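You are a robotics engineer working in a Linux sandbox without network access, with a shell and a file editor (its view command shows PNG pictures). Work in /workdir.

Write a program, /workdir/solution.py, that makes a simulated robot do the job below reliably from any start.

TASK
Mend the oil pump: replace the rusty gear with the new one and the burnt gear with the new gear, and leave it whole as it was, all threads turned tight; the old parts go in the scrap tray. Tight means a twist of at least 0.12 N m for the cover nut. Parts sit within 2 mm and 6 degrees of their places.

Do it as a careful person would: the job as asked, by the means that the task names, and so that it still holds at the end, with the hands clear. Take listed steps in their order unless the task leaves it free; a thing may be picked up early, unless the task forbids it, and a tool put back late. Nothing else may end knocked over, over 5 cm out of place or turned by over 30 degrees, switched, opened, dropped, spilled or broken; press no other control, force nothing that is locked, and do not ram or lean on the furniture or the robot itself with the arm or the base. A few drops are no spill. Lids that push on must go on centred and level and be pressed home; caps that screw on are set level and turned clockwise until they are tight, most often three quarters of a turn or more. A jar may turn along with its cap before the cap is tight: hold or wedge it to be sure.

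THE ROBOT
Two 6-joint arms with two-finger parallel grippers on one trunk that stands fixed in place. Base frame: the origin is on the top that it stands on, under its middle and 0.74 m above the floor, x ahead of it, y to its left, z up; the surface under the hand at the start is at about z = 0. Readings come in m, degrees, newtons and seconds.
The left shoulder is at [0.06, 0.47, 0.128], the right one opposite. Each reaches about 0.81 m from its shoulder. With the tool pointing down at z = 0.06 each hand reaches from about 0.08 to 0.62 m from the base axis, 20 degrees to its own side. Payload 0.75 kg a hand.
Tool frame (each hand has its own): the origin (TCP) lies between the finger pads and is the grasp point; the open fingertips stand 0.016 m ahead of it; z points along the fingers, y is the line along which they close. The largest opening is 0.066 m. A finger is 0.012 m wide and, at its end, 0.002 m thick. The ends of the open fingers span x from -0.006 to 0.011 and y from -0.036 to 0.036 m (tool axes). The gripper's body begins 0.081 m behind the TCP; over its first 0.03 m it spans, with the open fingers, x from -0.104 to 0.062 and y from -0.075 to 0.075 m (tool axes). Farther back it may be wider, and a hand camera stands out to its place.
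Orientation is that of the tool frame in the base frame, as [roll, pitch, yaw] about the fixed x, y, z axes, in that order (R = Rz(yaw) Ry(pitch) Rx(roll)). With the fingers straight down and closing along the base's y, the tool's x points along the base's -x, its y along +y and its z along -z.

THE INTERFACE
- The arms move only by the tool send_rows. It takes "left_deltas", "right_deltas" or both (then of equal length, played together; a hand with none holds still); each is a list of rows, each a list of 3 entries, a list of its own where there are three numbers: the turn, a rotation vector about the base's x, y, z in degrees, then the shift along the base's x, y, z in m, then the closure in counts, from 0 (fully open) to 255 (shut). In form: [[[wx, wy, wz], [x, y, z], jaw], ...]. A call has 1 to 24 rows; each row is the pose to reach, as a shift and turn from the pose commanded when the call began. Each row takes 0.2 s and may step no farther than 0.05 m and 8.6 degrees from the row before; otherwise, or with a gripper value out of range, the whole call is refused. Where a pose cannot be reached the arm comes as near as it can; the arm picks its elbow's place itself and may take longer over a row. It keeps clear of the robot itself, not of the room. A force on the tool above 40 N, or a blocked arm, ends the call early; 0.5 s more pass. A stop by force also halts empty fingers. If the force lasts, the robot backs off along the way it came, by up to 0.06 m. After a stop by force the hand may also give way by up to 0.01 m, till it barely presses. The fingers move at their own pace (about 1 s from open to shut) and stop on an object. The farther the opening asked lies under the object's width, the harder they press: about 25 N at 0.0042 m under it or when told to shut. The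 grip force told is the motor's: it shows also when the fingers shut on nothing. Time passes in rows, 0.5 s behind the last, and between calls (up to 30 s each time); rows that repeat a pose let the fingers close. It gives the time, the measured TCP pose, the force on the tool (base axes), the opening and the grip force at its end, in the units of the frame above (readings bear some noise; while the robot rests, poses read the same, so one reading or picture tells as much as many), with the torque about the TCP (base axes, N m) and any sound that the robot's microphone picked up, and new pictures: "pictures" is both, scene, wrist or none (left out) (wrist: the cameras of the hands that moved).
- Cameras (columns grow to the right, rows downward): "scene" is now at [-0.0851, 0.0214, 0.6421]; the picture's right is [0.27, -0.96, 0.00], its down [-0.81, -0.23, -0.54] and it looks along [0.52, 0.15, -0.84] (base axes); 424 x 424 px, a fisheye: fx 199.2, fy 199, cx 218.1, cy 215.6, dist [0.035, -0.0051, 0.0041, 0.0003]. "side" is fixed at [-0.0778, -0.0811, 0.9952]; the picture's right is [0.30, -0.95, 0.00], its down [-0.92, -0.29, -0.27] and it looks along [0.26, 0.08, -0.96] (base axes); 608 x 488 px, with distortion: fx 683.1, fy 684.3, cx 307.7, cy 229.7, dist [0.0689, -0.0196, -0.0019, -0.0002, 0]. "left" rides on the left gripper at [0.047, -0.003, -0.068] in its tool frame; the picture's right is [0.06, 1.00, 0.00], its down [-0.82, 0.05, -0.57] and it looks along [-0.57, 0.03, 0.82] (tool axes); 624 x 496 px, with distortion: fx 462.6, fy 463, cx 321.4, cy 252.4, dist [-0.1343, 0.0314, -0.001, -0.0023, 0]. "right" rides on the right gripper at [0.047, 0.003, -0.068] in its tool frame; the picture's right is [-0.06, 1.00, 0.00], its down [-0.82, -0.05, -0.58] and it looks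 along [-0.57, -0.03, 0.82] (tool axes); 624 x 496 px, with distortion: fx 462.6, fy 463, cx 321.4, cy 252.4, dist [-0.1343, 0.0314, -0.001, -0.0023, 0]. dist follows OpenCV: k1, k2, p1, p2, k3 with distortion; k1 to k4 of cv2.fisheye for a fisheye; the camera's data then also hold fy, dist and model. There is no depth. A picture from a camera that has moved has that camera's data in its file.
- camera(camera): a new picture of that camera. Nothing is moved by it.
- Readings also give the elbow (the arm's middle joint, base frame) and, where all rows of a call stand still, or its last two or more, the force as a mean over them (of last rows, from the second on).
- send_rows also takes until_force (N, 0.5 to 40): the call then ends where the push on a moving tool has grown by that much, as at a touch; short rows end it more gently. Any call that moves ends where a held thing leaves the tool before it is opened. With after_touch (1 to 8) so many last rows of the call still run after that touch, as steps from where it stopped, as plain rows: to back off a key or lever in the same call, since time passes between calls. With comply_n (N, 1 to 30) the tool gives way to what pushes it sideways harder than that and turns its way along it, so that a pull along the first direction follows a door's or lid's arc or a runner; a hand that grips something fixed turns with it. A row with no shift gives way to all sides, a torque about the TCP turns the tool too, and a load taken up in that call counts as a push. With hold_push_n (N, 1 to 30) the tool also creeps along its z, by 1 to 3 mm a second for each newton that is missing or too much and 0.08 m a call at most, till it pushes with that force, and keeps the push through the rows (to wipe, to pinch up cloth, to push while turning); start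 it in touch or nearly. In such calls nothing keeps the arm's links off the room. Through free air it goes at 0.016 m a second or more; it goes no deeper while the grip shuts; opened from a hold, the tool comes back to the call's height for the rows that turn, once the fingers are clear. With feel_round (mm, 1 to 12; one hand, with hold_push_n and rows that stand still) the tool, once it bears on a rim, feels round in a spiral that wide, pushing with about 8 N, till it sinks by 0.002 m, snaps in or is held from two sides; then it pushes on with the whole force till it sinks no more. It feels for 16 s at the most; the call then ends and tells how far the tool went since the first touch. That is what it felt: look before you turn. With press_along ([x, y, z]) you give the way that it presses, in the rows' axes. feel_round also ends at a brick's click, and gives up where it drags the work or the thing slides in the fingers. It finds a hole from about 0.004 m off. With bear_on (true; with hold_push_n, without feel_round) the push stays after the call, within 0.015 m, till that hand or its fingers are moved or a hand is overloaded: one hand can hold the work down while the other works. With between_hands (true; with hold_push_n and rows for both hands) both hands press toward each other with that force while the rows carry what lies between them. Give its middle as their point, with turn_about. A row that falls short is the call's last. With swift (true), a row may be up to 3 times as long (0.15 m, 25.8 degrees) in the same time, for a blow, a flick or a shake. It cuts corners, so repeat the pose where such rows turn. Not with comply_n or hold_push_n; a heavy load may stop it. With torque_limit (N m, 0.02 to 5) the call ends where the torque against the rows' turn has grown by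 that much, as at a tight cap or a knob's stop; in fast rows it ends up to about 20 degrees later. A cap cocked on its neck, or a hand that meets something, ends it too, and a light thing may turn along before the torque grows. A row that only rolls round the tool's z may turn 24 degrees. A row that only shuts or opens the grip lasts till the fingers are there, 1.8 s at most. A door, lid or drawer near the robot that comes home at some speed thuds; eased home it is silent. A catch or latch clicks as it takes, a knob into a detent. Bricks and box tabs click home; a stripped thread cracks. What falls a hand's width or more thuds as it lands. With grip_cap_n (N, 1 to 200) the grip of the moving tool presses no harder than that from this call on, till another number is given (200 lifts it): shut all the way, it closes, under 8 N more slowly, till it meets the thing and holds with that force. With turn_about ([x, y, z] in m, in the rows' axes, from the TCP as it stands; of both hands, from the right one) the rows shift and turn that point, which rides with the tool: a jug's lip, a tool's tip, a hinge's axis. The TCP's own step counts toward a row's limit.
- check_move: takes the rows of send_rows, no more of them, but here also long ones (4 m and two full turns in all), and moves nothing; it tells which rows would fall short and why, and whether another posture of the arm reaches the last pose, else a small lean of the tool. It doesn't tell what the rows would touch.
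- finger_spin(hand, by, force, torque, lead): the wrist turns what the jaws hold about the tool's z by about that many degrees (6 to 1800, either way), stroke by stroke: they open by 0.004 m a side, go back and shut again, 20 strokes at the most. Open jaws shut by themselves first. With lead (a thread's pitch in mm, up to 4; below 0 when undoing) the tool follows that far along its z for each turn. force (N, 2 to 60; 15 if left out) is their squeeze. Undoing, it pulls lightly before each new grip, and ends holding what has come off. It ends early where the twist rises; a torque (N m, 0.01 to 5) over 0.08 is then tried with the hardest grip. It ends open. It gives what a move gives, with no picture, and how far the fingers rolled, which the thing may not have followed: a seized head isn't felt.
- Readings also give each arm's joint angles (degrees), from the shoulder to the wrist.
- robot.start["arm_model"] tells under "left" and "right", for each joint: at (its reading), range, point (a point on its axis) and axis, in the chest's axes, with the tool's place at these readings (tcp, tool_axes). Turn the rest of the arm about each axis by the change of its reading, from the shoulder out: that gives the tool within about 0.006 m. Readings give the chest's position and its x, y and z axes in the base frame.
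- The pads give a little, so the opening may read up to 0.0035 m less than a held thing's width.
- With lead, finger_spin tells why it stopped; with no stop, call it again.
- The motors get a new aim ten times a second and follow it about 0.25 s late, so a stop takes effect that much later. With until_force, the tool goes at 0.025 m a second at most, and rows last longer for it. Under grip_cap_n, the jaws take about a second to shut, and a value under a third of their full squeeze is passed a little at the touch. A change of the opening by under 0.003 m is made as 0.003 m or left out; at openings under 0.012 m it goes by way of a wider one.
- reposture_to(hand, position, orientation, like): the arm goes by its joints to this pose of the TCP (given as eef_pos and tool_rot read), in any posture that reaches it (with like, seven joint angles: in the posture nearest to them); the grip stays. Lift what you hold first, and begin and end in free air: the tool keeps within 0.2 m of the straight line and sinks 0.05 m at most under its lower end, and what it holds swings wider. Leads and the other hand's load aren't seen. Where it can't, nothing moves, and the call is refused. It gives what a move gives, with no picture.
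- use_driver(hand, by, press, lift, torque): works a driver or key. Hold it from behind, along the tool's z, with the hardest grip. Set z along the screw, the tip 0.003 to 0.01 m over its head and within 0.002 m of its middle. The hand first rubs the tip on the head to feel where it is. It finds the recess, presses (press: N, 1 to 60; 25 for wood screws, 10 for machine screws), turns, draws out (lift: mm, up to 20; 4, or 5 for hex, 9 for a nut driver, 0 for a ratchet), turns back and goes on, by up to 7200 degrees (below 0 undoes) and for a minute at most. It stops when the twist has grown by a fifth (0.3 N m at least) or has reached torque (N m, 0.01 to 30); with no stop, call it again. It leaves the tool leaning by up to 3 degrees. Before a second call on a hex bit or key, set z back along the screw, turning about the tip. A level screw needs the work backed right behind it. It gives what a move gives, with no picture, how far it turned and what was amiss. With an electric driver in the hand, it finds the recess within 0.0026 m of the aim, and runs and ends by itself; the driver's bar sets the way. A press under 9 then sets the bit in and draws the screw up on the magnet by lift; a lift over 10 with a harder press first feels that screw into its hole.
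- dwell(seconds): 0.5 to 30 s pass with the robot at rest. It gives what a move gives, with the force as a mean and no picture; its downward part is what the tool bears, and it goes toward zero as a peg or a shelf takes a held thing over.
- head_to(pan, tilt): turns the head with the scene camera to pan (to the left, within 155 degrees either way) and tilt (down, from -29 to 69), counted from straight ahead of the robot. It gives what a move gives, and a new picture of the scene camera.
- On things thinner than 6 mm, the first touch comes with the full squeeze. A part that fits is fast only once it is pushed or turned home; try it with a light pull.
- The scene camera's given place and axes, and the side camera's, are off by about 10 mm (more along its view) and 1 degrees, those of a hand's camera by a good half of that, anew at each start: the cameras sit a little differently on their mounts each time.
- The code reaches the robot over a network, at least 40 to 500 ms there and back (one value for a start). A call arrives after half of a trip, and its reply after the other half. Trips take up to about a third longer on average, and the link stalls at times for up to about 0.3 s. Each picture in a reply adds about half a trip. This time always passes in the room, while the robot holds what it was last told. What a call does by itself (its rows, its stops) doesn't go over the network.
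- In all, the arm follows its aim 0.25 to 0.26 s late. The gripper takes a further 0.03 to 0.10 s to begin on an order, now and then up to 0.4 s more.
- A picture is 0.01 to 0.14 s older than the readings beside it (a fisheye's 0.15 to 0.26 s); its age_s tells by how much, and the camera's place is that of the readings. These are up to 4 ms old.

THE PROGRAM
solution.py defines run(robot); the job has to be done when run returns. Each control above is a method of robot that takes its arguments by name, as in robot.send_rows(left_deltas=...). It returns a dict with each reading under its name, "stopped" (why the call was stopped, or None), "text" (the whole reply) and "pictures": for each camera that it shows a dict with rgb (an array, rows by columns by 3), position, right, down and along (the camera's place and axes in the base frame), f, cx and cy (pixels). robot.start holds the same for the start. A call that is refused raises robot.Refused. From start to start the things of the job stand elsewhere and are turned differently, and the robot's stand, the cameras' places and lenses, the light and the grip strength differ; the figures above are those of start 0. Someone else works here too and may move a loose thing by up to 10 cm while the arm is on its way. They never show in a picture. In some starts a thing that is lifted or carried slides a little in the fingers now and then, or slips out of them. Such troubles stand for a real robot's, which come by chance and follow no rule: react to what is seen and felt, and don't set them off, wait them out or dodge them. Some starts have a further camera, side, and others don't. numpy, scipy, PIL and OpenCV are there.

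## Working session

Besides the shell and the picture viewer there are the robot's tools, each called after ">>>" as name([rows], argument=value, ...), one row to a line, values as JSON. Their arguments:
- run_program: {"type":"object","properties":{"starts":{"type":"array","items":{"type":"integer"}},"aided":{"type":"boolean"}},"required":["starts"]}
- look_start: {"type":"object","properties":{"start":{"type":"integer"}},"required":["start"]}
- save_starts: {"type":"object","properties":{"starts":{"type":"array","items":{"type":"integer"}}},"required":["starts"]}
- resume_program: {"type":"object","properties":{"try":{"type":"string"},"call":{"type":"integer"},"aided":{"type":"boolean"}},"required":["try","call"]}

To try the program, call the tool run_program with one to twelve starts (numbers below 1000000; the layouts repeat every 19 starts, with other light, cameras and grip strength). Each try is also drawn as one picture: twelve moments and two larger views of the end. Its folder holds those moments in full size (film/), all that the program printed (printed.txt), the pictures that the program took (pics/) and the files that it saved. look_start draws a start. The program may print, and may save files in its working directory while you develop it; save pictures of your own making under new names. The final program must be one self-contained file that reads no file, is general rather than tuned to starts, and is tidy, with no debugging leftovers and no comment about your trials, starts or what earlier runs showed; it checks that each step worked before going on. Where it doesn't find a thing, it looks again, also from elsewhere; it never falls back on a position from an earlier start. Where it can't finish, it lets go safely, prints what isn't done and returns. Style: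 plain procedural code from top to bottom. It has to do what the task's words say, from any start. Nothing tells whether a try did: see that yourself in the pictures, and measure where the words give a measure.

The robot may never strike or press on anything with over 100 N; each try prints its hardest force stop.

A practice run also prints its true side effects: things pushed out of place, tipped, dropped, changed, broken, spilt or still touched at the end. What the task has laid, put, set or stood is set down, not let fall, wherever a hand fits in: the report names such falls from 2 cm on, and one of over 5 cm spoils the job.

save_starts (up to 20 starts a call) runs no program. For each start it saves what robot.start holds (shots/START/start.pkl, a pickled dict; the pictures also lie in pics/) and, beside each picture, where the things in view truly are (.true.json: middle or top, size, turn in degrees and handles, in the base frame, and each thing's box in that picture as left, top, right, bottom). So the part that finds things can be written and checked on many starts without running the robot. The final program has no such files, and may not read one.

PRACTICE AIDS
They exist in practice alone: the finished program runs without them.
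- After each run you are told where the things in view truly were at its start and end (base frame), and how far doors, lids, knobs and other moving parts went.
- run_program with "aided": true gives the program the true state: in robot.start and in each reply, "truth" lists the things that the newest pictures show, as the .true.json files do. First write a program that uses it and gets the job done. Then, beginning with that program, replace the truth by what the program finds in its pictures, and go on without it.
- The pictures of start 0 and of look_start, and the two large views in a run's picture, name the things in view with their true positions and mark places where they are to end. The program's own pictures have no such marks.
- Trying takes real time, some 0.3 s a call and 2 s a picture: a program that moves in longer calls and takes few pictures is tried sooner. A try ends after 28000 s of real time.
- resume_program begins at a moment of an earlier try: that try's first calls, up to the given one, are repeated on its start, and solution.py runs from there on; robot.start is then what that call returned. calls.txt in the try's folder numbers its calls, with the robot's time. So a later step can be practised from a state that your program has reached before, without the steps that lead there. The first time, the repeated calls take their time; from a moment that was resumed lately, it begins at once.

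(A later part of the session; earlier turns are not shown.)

```bash
cd /workdir && ls && wc -l src/*.py exp/*.py tools/*.py
```

```text
exp
pics
runs
shots
solution.py
src
start0
tmp
tools
   88 src/10_base.py
  219 src/20_arm.py
  218 src/30_vision.py
   87 src/40_shapes.py
  111 src/50_calib.py
   43 src/dev.py
    4 exp/common.py
   24 exp/e1.py
   26 exp/e2.py
   55 exp/e3.py
   30 exp/e4.py
   24 exp/e5.py
   44 exp/e6.py
   32 exp/e7.py
   24 exp/e8.py
   49 exp/e9.py
   27 tools/an.py
   92 tools/ba.py
   31 tools/ba2.py
    9 tools/build.py
   31 tools/env.py
   53 tools/fing.py
   22 tools/kin1.py
   67 tools/lib0.py
   18 tools/lm.py
   13 tools/mont.py
   12 tools/o2.py
   30 tools/sfm.py
   12 tools/table.py
   50 tools/vis0.py
 1545 total
```

```bash
cd /workdir && cat src/10_base.py src/20_arm.py
```

```text
"""Mends the oil pump with the right arm, guided by its hand camera."""
import itertools

import cv2
import numpy as np
from scipy.optimize import least_squares
from scipy.spatial.transform import Rotation

MM = 0.001
DEG = np.pi / 180
X, Y, Z = np.eye(3)
DOWN = np.diag([-1.0, 1.0, -1.0])


class Stuck(Exception):
    """A step that could not be done."""


# ---------------------------------------------------------------- poses

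def unit(v):
    return v / np.maximum(np.linalg.norm(v, axis=-1, keepdims=True), 1e-12)


def turn(vector):
    return cv2.Rodrigues(np.asarray(vector, float))[0]


def turn_of(matrix):
    return Rotation.from_matrix(matrix).as_rotvec()


def pose(position=(0, 0, 0), axes=np.eye(3)):
    result = np.eye(4)
    result[:3, :3], result[:3, 3] = axes, position
    return result


def flat_pose(x, y, z=0.0, yaw=0.0):
    return pose((x, y, z), turn(yaw * Z))


def inverse(frame):
    return pose(-frame[:3, :3].T @ frame[:3, 3], frame[:3, :3].T)


def apply(frame, points):
    return np.asarray(points) @ frame[:3, :3].T + frame[:3, 3]


def nudged(frame, change):
    """The frame shifted by change[:3] and turned about its own origin by change[3:]."""
    return pose(frame[:3, 3] + change[:3], turn(change[3:]) @ frame[:3, :3])


def shifted(frame, shift):
    return pose(frame[:3, 3] + shift, frame[:3, :3])


def difference(frame, origin):
    return np.r_[frame[:3, 3] - origin[:3, 3], turn_of(frame[:3, :3] @ origin[:3, :3].T)]


def yaw_of(frame):
    return np.arctan2(frame[1, 0], frame[0, 0])


def tilt_of(frame):
    return np.arccos(np.clip(frame[2, 2], -1, 1))


def wrap(angle, period=2 * np.pi):
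    return (angle + period / 2) % period - period / 2


def hand_pose(position, yaw, lean=0.0):
    """Fingers down; the camera looks toward yaw, and lean swings the fingers that way."""
    return pose(position, turn(yaw * Z) @ turn(-lean * Y) @ DOWN)


def hand_yaw(tool):
    return np.arctan2(-tool[0, 1], tool[1, 1])


def heading(yaw):
    return np.array([np.cos(yaw), np.sin(yaw), 0.0])


# ---------------------------------------------------------------- the arm

JOINTS = [0, 1, 3, 4, 5, 6]
BAND = np.array([0.18, 0.85, 0.45, 0.40, 0.45, 0.28]) * DEG     # how far a joint may trail its aim
DRAG = np.array([0.12, 0.65, 0.30, 0.25, 0.30, 0.18]) * DEG     # how far it trails after a long move
DRAG_AT_ONCE = np.array([0.08, 0.60, 0.10, 0.0, 0.0, 0.05]) * DEG   # and after a very short one
LEAST = np.array([0.04, 0.08, 0.10, 0.15, 0.15, 0.20]) * DEG    # the least correction worth trying
SAG = np.array([0.0, -1.0, -0.45, 0.0, 0.0, 0.0]) * DEG         # command minus reading, at rest
FULL_GAP = 66 * MM
TIP = 16 * MM


def make_arm(robot, hand):
    start = robot.start
    model, chest = start["arm_model"][hand], np.array(start["chest position"])
    arm = dict(robot=robot, hand=hand, jaw=0, rest=SAG, offsets=np.zeros(6), rise=0.0, held=None,
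               zero=np.radians(model["at"])[JOINTS], limits=np.radians(model["range"])[JOINTS],
               points=np.array(model["point"])[JOINTS] + chest, axes=unit(np.array(model["axis"])[JOINTS]),
               tool=pose(model["tcp"] + chest, Rotation.from_matrix(np.transpose(model["tool_axes"])).as_matrix()))
    take_reading(arm, start)
    arm["aim"] = arm["q"] + SAG
    arm["mount"] = arm["told_mount"] = inverse(read_pose(arm)) @ camera_pose(start["pictures"][hand])
    return arm


def camera_pose(picture):
    axes = np.transpose([picture["right"], picture["down"], picture["along"]])
    return pose(picture["position"], Rotation.from_matrix(axes).as_matrix())


def read_pose(arm):
    reply, hand = arm["reply"], arm["hand"]
    return pose(reply[hand + "_eef_pos"], Rotation.from_euler("xyz", reply[hand + "_tool_rot"], True).as_matrix())


def take_reading(arm, reply):
    arm["reply"] = reply
    arm["q"] = solve(arm, read_pose(arm), np.radians(reply[arm["hand"] + "_joint angles"])[JOINTS])
    arm["gap"] = reply[arm["hand"] + "_finger_gap"]


def chain(arm, q):
    """The tool's pose at these joint angles, and its Jacobian."""
    frame, axes, points = np.eye(4), [], []
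    for axis, point, angle in zip(arm["axes"], arm["points"], q - arm["zero"]):
        axes.append(frame[:3, :3] @ axis)
        points.append(apply(frame, point))
        step = turn(axis * angle)
        frame = frame @ pose(point - step @ point, step)
    frame = frame @ arm["tool"]
    return frame, np.vstack([np.cross(axes, frame[:3, 3] - points).T, np.transpose(axes)])


def solve(arm, goal, q):
    for _ in range(60):
        frame, jacobian = chain(arm, q)
        miss = difference(goal, frame)
        if np.abs(miss).max() < 1e-6:
            break
        step = np.linalg.solve(jacobian.T @ jacobian + 1e-6 * np.eye(6), jacobian.T @ miss)
        q = q + step * min(1.0, 0.3 / max(np.abs(step).max(), 1e-9))
    return q


def tool_at(arm, q=None):
    """Where the tool truly is at these joint readings."""
    return shifted(chain(arm, (arm["q"] if q is None else q) + arm["offsets"])[0], arm["rise"] * Z)


def joints_near(arm, goal, q):
    return solve(arm, shifted(goal, -arm["rise"] * Z), q + arm["offsets"]) - arm["offsets"]


def joints_for(arm, goal):
    """The joint readings, elbow up, that bring the tool to a pose; None if it is out of reach."""
    wrist = goal[:3, 3] - 0.2 * goal[:3, 2] - arm["points"][1]
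    if not 0.19 < np.linalg.norm(wrist) < 0.598:
        return None
    start = arm["tool"][:3, 3] - arm["points"][1]
    swing = wrap(np.arctan2(wrist[1], wrist[0]) - np.arctan2(start[1], start[0]))
    waist = arm["zero"][0] + swing * arm["axes"][0, 2]
    q = np.r_[waist, 20 * DEG, 70 * DEG, 0, 90 * DEG, 0]
    q[5] = turn_of(tool_at(arm, q)[:3, :3].T @ goal[:3, :3]) @ tool_at(arm, q)[:3, :3].T @ chain(arm, q)[1][3:, 5]
    q = joints_near(arm, goal, q)
    q[5] = wrap(q[5])
    inside = (q > arm["limits"][:, 0] + 4 * DEG).all() and (q < arm["limits"][:, 1] - 4 * DEG).all()
    return q if inside and np.abs(difference(tool_at(arm, q), goal)).max() < 1e-4 else None


def send(arm, aims, **options):
    """Plays joint aims as rows; False if the call was stopped."""
    for first in range(0, len(aims), 24):
        part = aims[first:first + 24]
        origin = chain(arm, arm["aim"])[0]
        changes = [difference(chain(arm, q)[0], origin) for q in part]
        rows = [[np.degrees(c[3:]).tolist(), c[:3].tolist(), arm["jaw"]] for c in changes]
        take_reading(arm, arm["robot"].send_rows(**{arm["hand"] + "_deltas": rows}, **options))
        arm["aim"] = part[-1]
        if arm["reply"]["stopped"]:
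            arm["aim"] = arm["q"] + arm["rest"]
            return False
    return True


def move(arm, aims):
    """Plays aims in free air, and learns from the lag where the middle of each joint's dead band lies."""
    before = arm["q"]
    if not send(arm, aims):
        raise Stuck("the arm met something on its way")
    lag, travel = arm["aim"] - arm["q"], arm["q"] - before
    rest = np.where(np.abs(travel) > 1.5 * DEG, 0.4 * arm["rest"] + 0.6 * (lag - np.sign(travel) * DRAG), arm["rest"])
    arm["rest"] = np.clip(rest, lag - BAND, lag + BAND)


def slack(arm):
    return arm["aim"] - arm["q"] - arm["rest"]


def relax(arm):
    """Aims each joint at the middle of its dead band, so that the hand neither pushes nor creeps."""
    send(arm, [arm["q"] + arm["rest"]])


def aim_for(arm, q):
    """The aim that takes the joints from where they are to q, across their dead bands."""
    miss = q - arm["q"]
    drag = np.sign(miss) * np.minimum(DRAG, DRAG_AT_ONCE + 0.25 * np.abs(miss))
    aim = q + arm["rest"] + drag
    aim = np.where((arm["aim"] - aim) * miss > 0, np.where(np.abs(slack(arm)) < 1.01 * BAND, arm["aim"] + miss, aim), aim)
    return np.where(np.abs(miss) > LEAST, aim, arm["q"] + arm["rest"])


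def glide(arm, goal, step=0.035):
    """Moves the tool on a straight line through free air."""
    end = joints_for(arm, goal)
    if end is None:
        raise Stuck("a place is out of reach")
    begin, start = arm["q"], tool_at(arm)
    swing = np.abs(end - begin)
    count = int(max(np.linalg.norm(goal[:3, 3] - start[:3, 3]) / step, (swing[0] + swing[3:].sum()) / (7 * DEG),
                    np.linalg.norm(difference(goal, start)[3:]) / (6.5 * DEG))) + 1
    lag = aim_for(arm, end) - end
    aims = []
    for share in np.arange(1, count + 1) / count:
        q = begin + share * (end - begin)
        place = pose(start[:3, 3] + share * (goal[:3, 3] - start[:3, 3]), tool_at(arm, q)[:3, :3])
        on_line = joints_near(arm, place, q)
        aims.append((on_line if np.abs(on_line - q).max() < 0.7 else q) + lag)
    move(arm, aims)


def miss_at(arm, goal, point):
    """How far a point of the tool's frame is from where it would be at the goal."""
    return apply(goal, point) - apply(tool_at(arm), point)


def settle(arm, goal, within=1.5 * MM, tries=6):
    """Brings the tool onto a pose close by in a few corrections of all joints."""
    q = joints_near(arm, goal, arm["q"])
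    for _ in range(tries):
        if np.linalg.norm(miss_at(arm, goal, TIP * Z)) < within and np.abs(q - arm["q"]).max() < 0.3 * DEG + within / 0.3:
            break
        move(arm, [aim_for(arm, q)])


def go(arm, goal, within=1.5 * MM):
    glide(arm, goal)
    settle(arm, goal, within)


def pinpoint(arm, goal, point, within=0.45 * MM):
    """Trims the place of a point of the tool with the waist, the shoulder and the wrist.

    The wrist cannot make small steps, so it swings away and comes back from the same side each time."""
    trimmed, wrist = [0, 1, 4], None
    for attempt in range(30):
        miss = miss_at(arm, goal, point)
        if np.hypot(*miss[:2]) < within * (1 + attempt / 30) and abs(miss[2]) < 1 * MM:
            break
        frame, jacobian = chain(arm, arm["q"] + arm["offsets"])
        levers = (jacobian[:3] + np.cross(jacobian[3:].T, frame[:3, :3] @ point).T)[:, trimmed]
        need = np.linalg.solve(levers, miss)
        worth = np.abs(need) * np.linalg.norm(levers, axis=0) > [0.55 * within, 0.8 * MM, 0.7 * within]
        aim = arm["aim"].copy()
        for joint, change in zip(trimmed[:2], need * worth):
            way = np.sign(change)
            aim[joint] += 0.8 * change + way * max(DRAG_AT_ONCE[joint] - way * slack(arm)[joint], 0)
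        if worth[2]:
            wrist = arm["q"][4] + need[2] + arm["rest"][4] + DRAG[4] if wrist is None else wrist + 0.6 * need[2]
            aim[4] = wrist
        move(arm, [aim - 1.1 * DEG * np.eye(6)[4]] * (2 * int(worth[2])) + [aim])
    relax(arm)


def raised(arm, goal, height):
    """The pose from which the shoulder alone lowers the tool by this height onto the goal."""
    q = joints_near(arm, goal, arm["q"])
    q[1] += height / chain(arm, q + arm["offsets"])[1][2, 1]
    return tool_at(arm, q)


def sink(arm, depth):
    """Lowers the tool with the shoulder alone, which leaves the other joints where they were trimmed."""
    angle = -depth / chain(arm, arm["q"] + arm["offsets"])[1][2, 1]
    change = np.eye(6)[1] * (angle + np.sign(angle) * DRAG[1] - slack(arm)[1])
    send(arm, [arm["aim"] + 0.5 * change, arm["aim"] + change])


def roll(arm, angle, step=22 * DEG, **options):
    """Turns the hand about its own axis, counter-clockwise as seen from behind it."""
    count = int(abs(angle) / step) + 1
    return send(arm, [arm["aim"] - np.eye(6)[5] * angle * (k + 1) / count for k in range(count)], **options)


def set_gap(arm, gap, **options):
    arm["jaw"] = int(np.clip(round(255 * (1 - gap / FULL_GAP)), 0, 255))
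    send(arm, [arm["aim"]] * 2, **options)
```

```bash
cd /workdir && cat src/30_vision.py src/40_shapes.py src/50_calib.py
```

```text
# ---------------------------------------------------------------- pictures

def project(view, points):
    """Pixels of points of the world."""
    local = apply(inverse(view["pose"]), points)
    k = view["dist"]
    if view["model"] == "fisheye":
        off = np.maximum(np.hypot(local[..., 0], local[..., 1]), 1e-9)
        angle = np.arctan2(off, local[..., 2])
        scale = angle * np.polyval([k[3], k[2], k[1], k[0], 1], angle ** 2) / off
        u, v = local[..., 0] * scale, local[..., 1] * scale
    else:
        depth = np.maximum(local[..., 2], 0.7 * np.hypot(local[..., 0], local[..., 1]) + 1e-6)
        x, y = local[..., 0] / depth, local[..., 1] / depth
        r = x * x + y * y
        scale = 1 + r * (k[0] + r * (k[1] + r * k[4]))
        u = x * scale + 2 * k[2] * x * y + k[3] * (r + 2 * x * x)
        v = y * scale + k[2] * (r + 2 * y * y) + 2 * k[3] * x * y
    return np.stack([view["f"] * u + view["cx"], view["fy"] * v + view["cy"]], -1)


def rays(view, pixels):
    matrix = np.array([[view["f"], 0, view["cx"]], [0, view["fy"], view["cy"]], [0, 0, 1.0]])
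    undistort = cv2.fisheye.undistortPoints if view["model"] == "fisheye" else cv2.undistortPoints
    flat = undistort(np.array(pixels, float).reshape(-1, 1, 2), matrix, np.array(view["dist"], float)).reshape(-1, 2)
    return np.c_[flat, np.ones(len(flat))] @ view["pose"][:3, :3].T


def on_level(view, pixels, height):
    """The points at this height that these pixels show."""
    ways, eye = rays(view, pixels), view["pose"][:3, 3]
    return eye + ways * ((height - eye[2]) / np.minimum(ways[:, 2:], -0.05))


def sample(image, pixels):
    pixels = np.asarray(pixels, np.float32)
    return cv2.remap(image, pixels[..., 0], pixels[..., 1], cv2.INTER_LINEAR, borderMode=cv2.BORDER_REPLICATE)


def make_view(picture, frame):
    view = dict(picture, pose=frame)
    view["smooth"] = cv2.GaussianBlur(picture["rgb"].astype(np.float32), (0, 0), 0.7)
    red, green, blue = cv2.split(view["smooth"])
    view["layers"] = dict(red=red, blue=blue, grey=(red + green + blue) / 3,
                          warm=100 + 200 * (red - blue) / (red + blue + 20))
    view["hidden"] = np.zeros(red.shape, np.uint8)
    return view


def look(arm):
    """A picture of the hand camera, with its true pose and with the fingers masked."""
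    send(arm, [arm["aim"]], pictures="wrist")
    view = make_view(arm["reply"]["pictures"][arm["hand"]], np.eye(4))
    view.update(q=arm["q"], gap=arm["gap"])
    return place_view(arm, view)


def place_view(arm, view):
    view["tool"] = tool_at(arm, view["q"])
    view["pose"] = view["tool"] @ arm["mount"]
    view["hidden"][:] = 0
    for side in (-1, 1):
        tip, heel, inner, outer = finger_corners(view["gap"], side)
        bend = tip + 1.3 * (outer - tip)
        corners = project(view, apply(view["tool"], [bend, tip, heel, inner]))
        edge = corners[0, 0] + 700 * side
        low = corners[2] + 3 * (corners[3] - corners[2])
        outline = np.vstack([[edge, corners[0, 1] - 45], corners[:3], low, [edge, low[1]]]).astype(np.int32)
        cv2.fillPoly(view["hidden"], [outline], 1)
        cv2.polylines(view["hidden"], [outline], True, 1, 12)
    return view


def cover_up(view, mask, points, margin=4):
    """Adds the outline of a convex thing to a mask."""
    hull = cv2.convexHull(project(view, points).astype(np.int32))
    cv2.fillConvexPoly(mask, hull, 1)
    if margin:
        cv2.polylines(mask, [hull], True, 1, 2 * margin)
    return mask


def in_sight(view, points, mask):
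    pixels = project(view, points)
    seen = ((pixels > 4) & (pixels < np.array(mask.shape[::-1]) - 5)).all(1)
    column, row = pixels[seen].round().astype(int).T
    seen[seen] = mask[row, column] == 0
    return seen


# ---------------------------------------------------------------- fitting shapes to the edges in pictures
# A shape is a function of the eye's place in the thing's frame. It gives groups of edge points, each with its
# direction (the thing lies to the left), the layer that shows it, the sign of the step in that layer from
# outside to inside (0 for either) and the convex solids that may hide it.

def ring(centre, radius, height, count=24, phase=0.0):
    angles = phase + np.arange(count) * 2 * np.pi / count
    return np.c_[centre[0] + radius * np.cos(angles), centre[1] + radius * np.sin(angles), np.full(count, height)]


def box(centre, half_x, half_y, height):
    return np.array([[centre[0] + a * half_x, centre[1] + b * half_y, height]
                     for a, b in ((1, 1), (-1, 1), (-1, -1), (1, -1))])


def post(centre, radius, low, high):
    return np.vstack([ring(centre, radius, low, 12), ring(centre, radius, high, 12)])


def along(corners, spacing, closed=True):
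    """Points and directions along the sides of a polygon."""
    points, ways = [], []
    for a, b in zip(corners if closed else corners[:-1], np.roll(corners, -1, 0)):
        count = max(1, int(np.linalg.norm(b - a) / spacing))
        points.append(a + (0.05 + 0.9 * (np.arange(count)[:, None] + 0.5) / count) * (b - a))
        ways.append(np.tile(unit(b - a), (count, 1)))
    return np.vstack(points), np.vstack(ways)


def around(centre, radius, height, count=24):
    return ring(centre, radius, height, count), ring((0, 0), 1, 0, count, np.pi / 2)


def facing(edge, eye, sign, least=0.0):
    """The part of a level edge whose wall faces the eye (sign 1) or is turned from it (sign -1)."""
    points, ways = edge
    keep = sign * (np.cross(ways, Z) * unit(eye - points)).sum(1) > least
    return points[keep], ways[keep]


def edges(edge, layer, sign, behind=()):
    return dict(points=edge[0], ways=edge[1], layer=layer, sign=sign, behind=behind)


def edge_profiles(view, shape, frame, span):
    """For each visible edge point: the point, its pixel, its normal and the contrast across it at each offset."""
    offsets = np.arange(-span - 1, span + 1.01, 0.5)
    found, masks = [], {}
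    for group in shape(apply(inverse(frame), view["pose"][:3, 3])):
        if id(group["behind"]) not in masks:
            mask = view["hidden"].copy()
            for solid in group["behind"]:
                cover_up(view, mask, apply(frame, solid))
            masks[id(group["behind"])] = mask
        seen = in_sight(view, apply(frame, group["points"]), masks[id(group["behind"])])
        if not seen.any():
            continue
        points = group["points"][seen]
        pixels = project(view, apply(frame, points))
        ways = unit(project(view, apply(frame, points + 1e-4 * group["ways"][seen])) - pixels)
        normals = np.c_[-ways[:, 1], ways[:, 0]]
        spots = pixels[:, None] + offsets[None, :, None] * normals[:, None]
        values = sum(sample(view["layers"][group["layer"]], spots + k * ways[:, None]) for k in (-1.5, 0, 1.5)) / 3
        steps = (values[:, :-4] - values[:, 4:]) / ((values[:, :-4] + values[:, 4:]) / 2 + 15)
        found.append((points, pixels, normals, steps * group["sign"] if group["sign"] else np.abs(steps)))
    if not found:
        return np.zeros((0, 3)), np.zeros((0, 2)), np.zeros((0, 2)), np.zeros((0, len(offsets) - 4))
    return [np.concatenate(part) for part in zip(*found)]


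def edge_matches(view, shape, frame, span):
    """Edge points, the pixels where the picture shows them, their normals, and how many were looked for."""
    points, pixels, normals, steps = edge_profiles(view, shape, frame, span)
    offsets = np.arange(-span, span + 0.01, 0.5)[1:-1]
    middle = steps[:, 1:-1]
    peaks = (middle >= steps[:, :-2]) & (middle > steps[:, 2:]) & (middle > 0.04)
    scores = np.where(peaks, np.abs(middle) ** 0.7 * np.exp(-0.8 * (offsets / span) ** 2), 0)
    keep = np.flatnonzero(scores.max(1, initial=0) > 0)
    best = scores[keep].argmax(1)
    a, b, c = (steps[keep, best + k] for k in range(3))
    shift = offsets[best] + 0.25 * (a - c) / np.minimum(a - 2 * b + c, -1e-6)
    return points[keep], pixels[keep] + shift[:, None] * normals[keep], normals[keep], len(points)


def slide(view, shape, frame, span):
    """The shift across the line of sight, of up to span pixels, that best lays the shape on the picture."""
    points, _, normals, steps = edge_profiles(view, shape, frame, span)
    if len(points) < 8:
        return np.zeros(3)
    steps = cv2.dilate(np.clip(steps, 0, 0.25).astype(np.float32), np.ones((1, 7)))
    steps = cv2.blur(steps, (5, 1))
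    grid = np.mgrid[-span:span + 1, -span:span + 1].reshape(2, -1).T
    grid = grid[np.hypot(*grid.T) <= span]
    columns = np.clip((2 * (grid @ normals.T + span)).round().astype(int), 0, steps.shape[1] - 1)
    best = grid[steps[np.arange(len(points)), columns].sum(1).argmax()]
    depth = apply(inverse(view["pose"]) @ frame, points)[:, 2].mean()
    return view["pose"][:3, :2] @ best * depth / view["f"]


def fit(views, shape, guess, spread, spans=(8, 5, 3, 3), start=None):
    """The pose of a thing from its edges. spread: how far off the guess may be, in the thing's own axes.

    Gives the pose, the share and number of edge points that it explains, and the fit's information matrix."""
    frame = guess if start is None else start
    spread = np.maximum(np.array(spread, float), 1e-6)
    share, count, information = 0.0, 0, np.zeros((6, 6))
    for span in spans:
        matches = [edge_matches(view, shape, frame, span) for view in views]
        if sum(len(match[0]) for match in matches) < 6:
            return dict(pose=frame, share=0.0, count=0, information=np.zeros((6, 6)))

        def misses(trial):
            return np.concatenate([((project(view, apply(trial, points)) - pixels) * normals).sum(1)
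                                   for view, (points, pixels, normals, _) in zip(views, matches)])

        for _ in range(4):
            miss = misses(frame)
            slopes = np.transpose([misses(frame @ nudged(np.eye(4), 1e-6 * d)) - miss for d in np.eye(6)]) / 1e-6
            weights = 1 / (1 + (miss / (span / 4)) ** 2) ** 2
            information = slopes.T @ (slopes * weights[:, None])
            strayed = difference(inverse(guess) @ frame, np.eye(4))
            step = np.linalg.solve(information + np.diag(spread ** -2), slopes.T @ (weights * miss) + strayed / spread ** 2)
            frame = frame @ nudged(np.eye(4), -step)
        count = int((np.abs(misses(frame)) < 1.2).sum())
        share = count / sum(match[3] for match in matches)
    return dict(pose=frame, share=share, count=count, information=information)


# ---------------------------------------------------------------- the shapes of the things
# The pump's frame stands on the bench under the middle of its plate, with x toward the single stud.

STUDS = np.array([[-30, 47], [-30, -47], [42, 0]]) * MM
PLATE_TOP = 9.6 * MM
COVER_FOOT, COVER_TOP, BOSS_TOP = 48 * MM, 56 * MM, 73 * MM
NUT_HEIGHT, NUT_CORNER, NUT_FLANGE, NUT_BORE = 13 * MM, 8.27 * MM, 9 * MM, 4.27 * MM
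COVER_HOLE, STUD_TOP = 4.8 * MM, 65 * MM
GEAR_UNDER, GEAR_FACE, GEAR_TOP, GEAR_TIP, SHAFT, TOOTH = 12 * MM, 32 * MM, 52 * MM, 21 * MM, 6 * MM, 36 * DEG
BOLTS = [((57.9, 72.9), -39), ((57.9, -72.9), -1), ((-57.9, 72.9), 1), ((-57.9, -72.9), -19)]
HALF_OUTLINE = np.array([[49.6, 7.1], [20.6, 38.4], [11.2, 44.6], [-27.6, 57.1], [-37.4, 54.4], [-40.8, 47]]) * MM
OUTLINE = np.c_[np.vstack([HALF_OUTLINE, HALF_OUTLINE[::-1] * [1, -1]]), np.zeros(12)]
PORTS = np.vstack([box((-46 * MM, 0), 8 * MM, 12 * MM, z) for z in (15 * MM, 40 * MM)])


def finger_corners(gap, side):
    """In the tool's frame: both corners of a fingertip, a point on its inner edge and one on its outer edge."""
    corners = np.array([[8.8, 0.0, 16.17], [-1.42, -0.14, 15.83], [-18.16, 4.6, -30], [13.6, 13.35, -10]]) * MM
    return (corners + gap / 2 * Y) * [1, side, 1]


def finger_shape(gap):
    groups = []
    for side in (-1, 1):
        tip, heel, inner, outer = finger_corners(gap, side)
        points, ways = along(np.array([outer, tip, heel, inner]), 1.5 * MM, closed=False)
        groups.append(edges((points, side * ways), "grey", -1))
    return lambda eye: groups


def plate_edges(eye):
    behind = [np.vstack([1.04 * OUTLINE + z * Z for z in (PLATE_TOP, COVER_TOP)]), PORTS,
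              np.vstack([post(stud, NUT_FLANGE, COVER_TOP, BOSS_TOP) for stud in STUDS])]
    groups = [edges(facing(along(box((0, 0), 69.57 * MM, 84.57 * MM, PLATE_TOP), 5 * MM), eye, -1), "blue", -1, behind),
              edges(along(box((-61.96 * MM, 0), 5.68 * MM, 30.16 * MM, PLATE_TOP), 3 * MM), "red", 1, behind)]
    for centre, phase in BOLTS:
        head = ring(np.array(centre) * MM, 7.13 * MM, 14.83 * MM, 6, phase * DEG)
        groups.append(edges(along(head, 2.3 * MM), "red", 1, behind))
    return groups


def cover_edges(eye):
    behind = [post(stud, NUT_FLANGE, COVER_TOP, COVER_TOP + NUT_HEIGHT) for stud in STUDS]
    behind.append(np.vstack([box((0, 0), 12 * MM, 30 * MM, z) for z in (COVER_TOP, BOSS_TOP)]))
    return [edges(facing(along(OUTLINE + COVER_TOP * Z, 3.5 * MM), eye, -1, 0.1), "red", 1, behind)]


def closed_pump_shape(eye):
    bores = [edges(around(stud, NUT_BORE, COVER_TOP + NUT_HEIGHT, 16), "grey", -1) for stud in STUDS]
    return plate_edges(eye) + cover_edges(eye) + bores


def cover_shape(eye):
    """The cover alone, with its frame in the middle of its underside."""
    top = (COVER_TOP - COVER_FOOT) * Z
    behind = [np.vstack([box((0, 0), 12 * MM, 30 * MM, z - COVER_FOOT) for z in (COVER_TOP, BOSS_TOP)])]
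    holes = [edges(around(stud, COVER_HOLE, top[2], 20), "red", -1, behind) for stud in STUDS]
    return holes + [edges(facing(along(OUTLINE + top, 3 * MM), eye, -1, 0.1), "red", 1, behind),
                    edges(facing(along(OUTLINE, 3 * MM), eye, 1, 0.1), "red", 1, behind)]


def nut_shape(eye):
    """A nut, with its frame under its flange and x toward a corner."""
    corners = ring((0, 0), NUT_CORNER, NUT_HEIGHT, 6)
    return [edges(around((0, 0), NUT_BORE, NUT_HEIGHT, 20), "red", -1),
            edges(facing(along(corners, 1.3 * MM), eye, -1, 0.03), "warm", 1),
            edges(facing(along(corners, 1.3 * MM), eye, 1, 0.03), "red", 0),
            edges(facing(around((0, 0), NUT_FLANGE, 0, 36), eye, 1, 0.1), "warm", 1)]


def gear_outline(height):
    flank = np.array([[13.3, -2.15], [16.0, -2.42], [18.2, -2.15], [20.9, -0.85]]) * MM
    tooth = np.c_[np.vstack([flank, flank[::-1] * [1, -1]]), np.full(8, height)]
    return np.vstack([tooth @ turn(k * TOOTH * Z).T for k in range(10)])


def gear_shape(eye, layer="warm", sign=1):
    """A gear, with its frame under the short end of its shaft and x along a tooth."""
    if eye[2] > (GEAR_UNDER + GEAR_FACE) / 2:
        face, end, flip = GEAR_FACE, GEAR_TOP, 1
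    else:
        face, end, flip = GEAR_UNDER, 0.0, -1
    points, ways = along(gear_outline(face), 1.3 * MM)
    rim = around((0, 0), SHAFT - 1 * MM, end, 20)
    return [edges((points, flip * ways), layer, sign, [post((0, 0), SHAFT - 0.5 * MM, face, end)]), edges(rim, "grey", 0)]


# ---------------------------------------------------------------- calibration against the pump and the fingers

def brass_spots(view):
    """Middles and areas of the brass patches in a picture."""
    red, green, blue = cv2.split(cv2.GaussianBlur(view["smooth"], (0, 0), 0.7) + 5)
    mask = ((blue < 0.6 * red) & (green > 0.52 * red) & (blue < 0.78 * green) & (red > 45)).astype(np.uint8)
    mask = cv2.morphologyEx(mask, cv2.MORPH_CLOSE, np.ones((5, 5)))
    spots = []
    for contour in cv2.findContours(mask, cv2.RETR_EXTERNAL, cv2.CHAIN_APPROX_NONE)[0]:
        moments = cv2.moments(cv2.convexHull(contour))
        if moments["m00"] > 60:
            spots.append([moments["m10"] / moments["m00"], moments["m01"] / moments["m00"], moments["m00"]])
    return np.reshape(spots, (-1, 3))


def spot_pump(view):
    """The pump's pose from the triangle of its nuts, confirmed by its edges; None if it is not in the picture."""
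    spots = brass_spots(view)
    places = on_level(view, spots[:, :2], 0.064) if len(spots) else []
    nuts = np.c_[STUDS, np.full(3, 0.064)]
    best = None
    for trio in itertools.permutations(range(len(spots)), 3):
        a, b, c = places[list(trio)]
        sides = np.linalg.norm([a - b, a - c, b - c], axis=1) / [0.094, 0.086, 0.086]
        if np.abs(sides - 1).max() > 0.25 or np.cross(b - a, c - a)[2] < 0:
            continue
        yaw = np.arctan2(*(a - b)[1::-1]) - np.pi / 2
        guess = flat_pose(*((a + b + c) / 3 + 0.006 * heading(yaw))[:2], 0, yaw)
        change = least_squares(lambda d: np.r_[(project(view, apply(nudged(guess, d), nuts)) - spots[list(trio), :2]).ravel(),
                                               d[2] / 0.02, d[3:5] / 0.08], np.zeros(6)).x
        found = fit([view], closed_pump_shape, nudged(guess, change), [0.02] * 3 + [0.1] * 3, (16, 12, 8, 5, 3, 3))
        if found["share"] > 0.7 and found["count"] > 100 and (best is None or found["count"] > best["count"]):
            best = found
    return best


def measure_fingers(arm, view):
    """The camera's pose in the tool's frame, as the fingers' edges show it."""
    bare = dict(view, hidden=np.zeros_like(view["hidden"]), pose=np.eye(4))
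    shape, guess = finger_shape(view["gap"]), inverse(arm["mount"])
    start = shifted(guess, slide(bare, shape, guess, 70))
    found = fit([bare], shape, guess, [0.01] * 3 + [0.012] * 3, (20, 12, 6, 3, 3), start)
    if found["share"] > 0.6:
        arm["finger_sights"].append(found)


def root(information, floor):
    """Weights for a measured pose, whose errors are at least those of the floor."""
    spread = np.linalg.inv(information + 1e-3 * np.eye(6)) + np.diag(np.square(floor))
    return np.linalg.cholesky(np.linalg.inv(spread)).T


def note_pump(arm, view, found):
    arm["pump_sights"].append((view["q"], inverse(view["pose"]) @ found["pose"],
                               root(found["information"], [0.15 * MM] * 3 + [0.08 * DEG] * 3)))


def calibrate(arm, pump):
    """Fits the joints' offsets, the camera's mount and the pump's pose to all that was seen; gives the pump's pose."""
    fingers = [(found["pose"], root(found["information"], [0.15 * MM] * 3 + [0.2 * DEG] * 3))
               for found in arm["finger_sights"]]
    spread = np.r_[np.full(5, 2.5 * DEG), 3 * MM, np.full(3, 6 * MM), np.full(3, 0.6 * DEG), 1, 1, 10]

    def adopt(values):
        arm["offsets"], arm["rise"] = np.r_[0, values[:5]], values[5]
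        arm["mount"] = nudged(arm["told_mount"], values[6:12])
        return flat_pose(pump[0, 3] + values[12], pump[1, 3] + values[13], 0, yaw_of(pump) + values[14])

    def misses(values):
        trial, parts = adopt(values), [values / spread]
        for q, seen, weights in arm["pump_sights"]:
            parts.append(weights @ difference(inverse(tool_at(arm, q) @ arm["mount"] @ seen) @ trial, np.eye(4)))
        for seen, weights in fingers:
            parts.append(weights @ difference(inverse(arm["mount"] @ seen), np.eye(4)))
        return np.concatenate(parts)

    start = np.r_[arm["offsets"][1:], arm["rise"], difference(arm["mount"], arm["told_mount"]), 0, 0, 0]
    result = least_squares(misses, start, x_scale=np.minimum(spread, 0.02), loss="soft_l1", f_scale=2.5)
    arm["misfit"] = np.sqrt(np.mean(result.fun[15:] ** 2))
    return adopt(result.x)


def calibrate_at_pump(arm, near):
    arm["pump_sights"], arm["finger_sights"] = [], []
    go(arm, hand_pose((near[0] - 0.07, near[1], 0.21), 0), 5 * MM)
    for gap in (40 * MM, FULL_GAP):
        set_gap(arm, gap)
        view = look(arm)
        measure_fingers(arm, view)
    arm["mount"] = inverse(arm["finger_sights"][-1]["pose"])
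    found = spot_pump(place_view(arm, view))
    note_pump(arm, view, found)
    pump = calibrate(arm, found["pose"])
    for yaw, back, height, lean in ((0, 40, 150, 0), (30, 40, 160, 0), (70, 30, 150, 0), (100, 10, 140, 12),
                                    (55, 0, 140, 20), (0, 0, 140, -12), (-35, 40, 150, 0), (-65, 30, 160, 0),
                                    (0, 60, 130, 8)):
        goal = hand_pose(pump[:3, 3] - back * MM * heading(yaw * DEG) + height * MM * Z, yaw * DEG, lean * DEG)
        if joints_for(arm, goal) is None:
            continue
        glide(arm, goal)
        view = look(arm)
        start = shifted(pump, slide(view, closed_pump_shape, pump, 20))
        found = fit([view], closed_pump_shape, pump, [0.01] * 3 + [0.05] * 3, (10, 6, 4, 3), start)
        trace("calib", yaw, difference(found["pose"], pump) * [1e3, 1e3, 1e3, 57, 57, 57], found["share"], found["count"])
        if found["share"] > 0.65 and found["count"] > 70:
            note_pump(arm, view, found)
            pump = calibrate(arm, pump)
    trace("calibrated", np.degrees(arm["offsets"]), arm["rise"], arm["mount"][:3, 3] * 1e3, pump[:2, 3], yaw_of(pump) / DEG, arm["misfit"])
    return pump
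```

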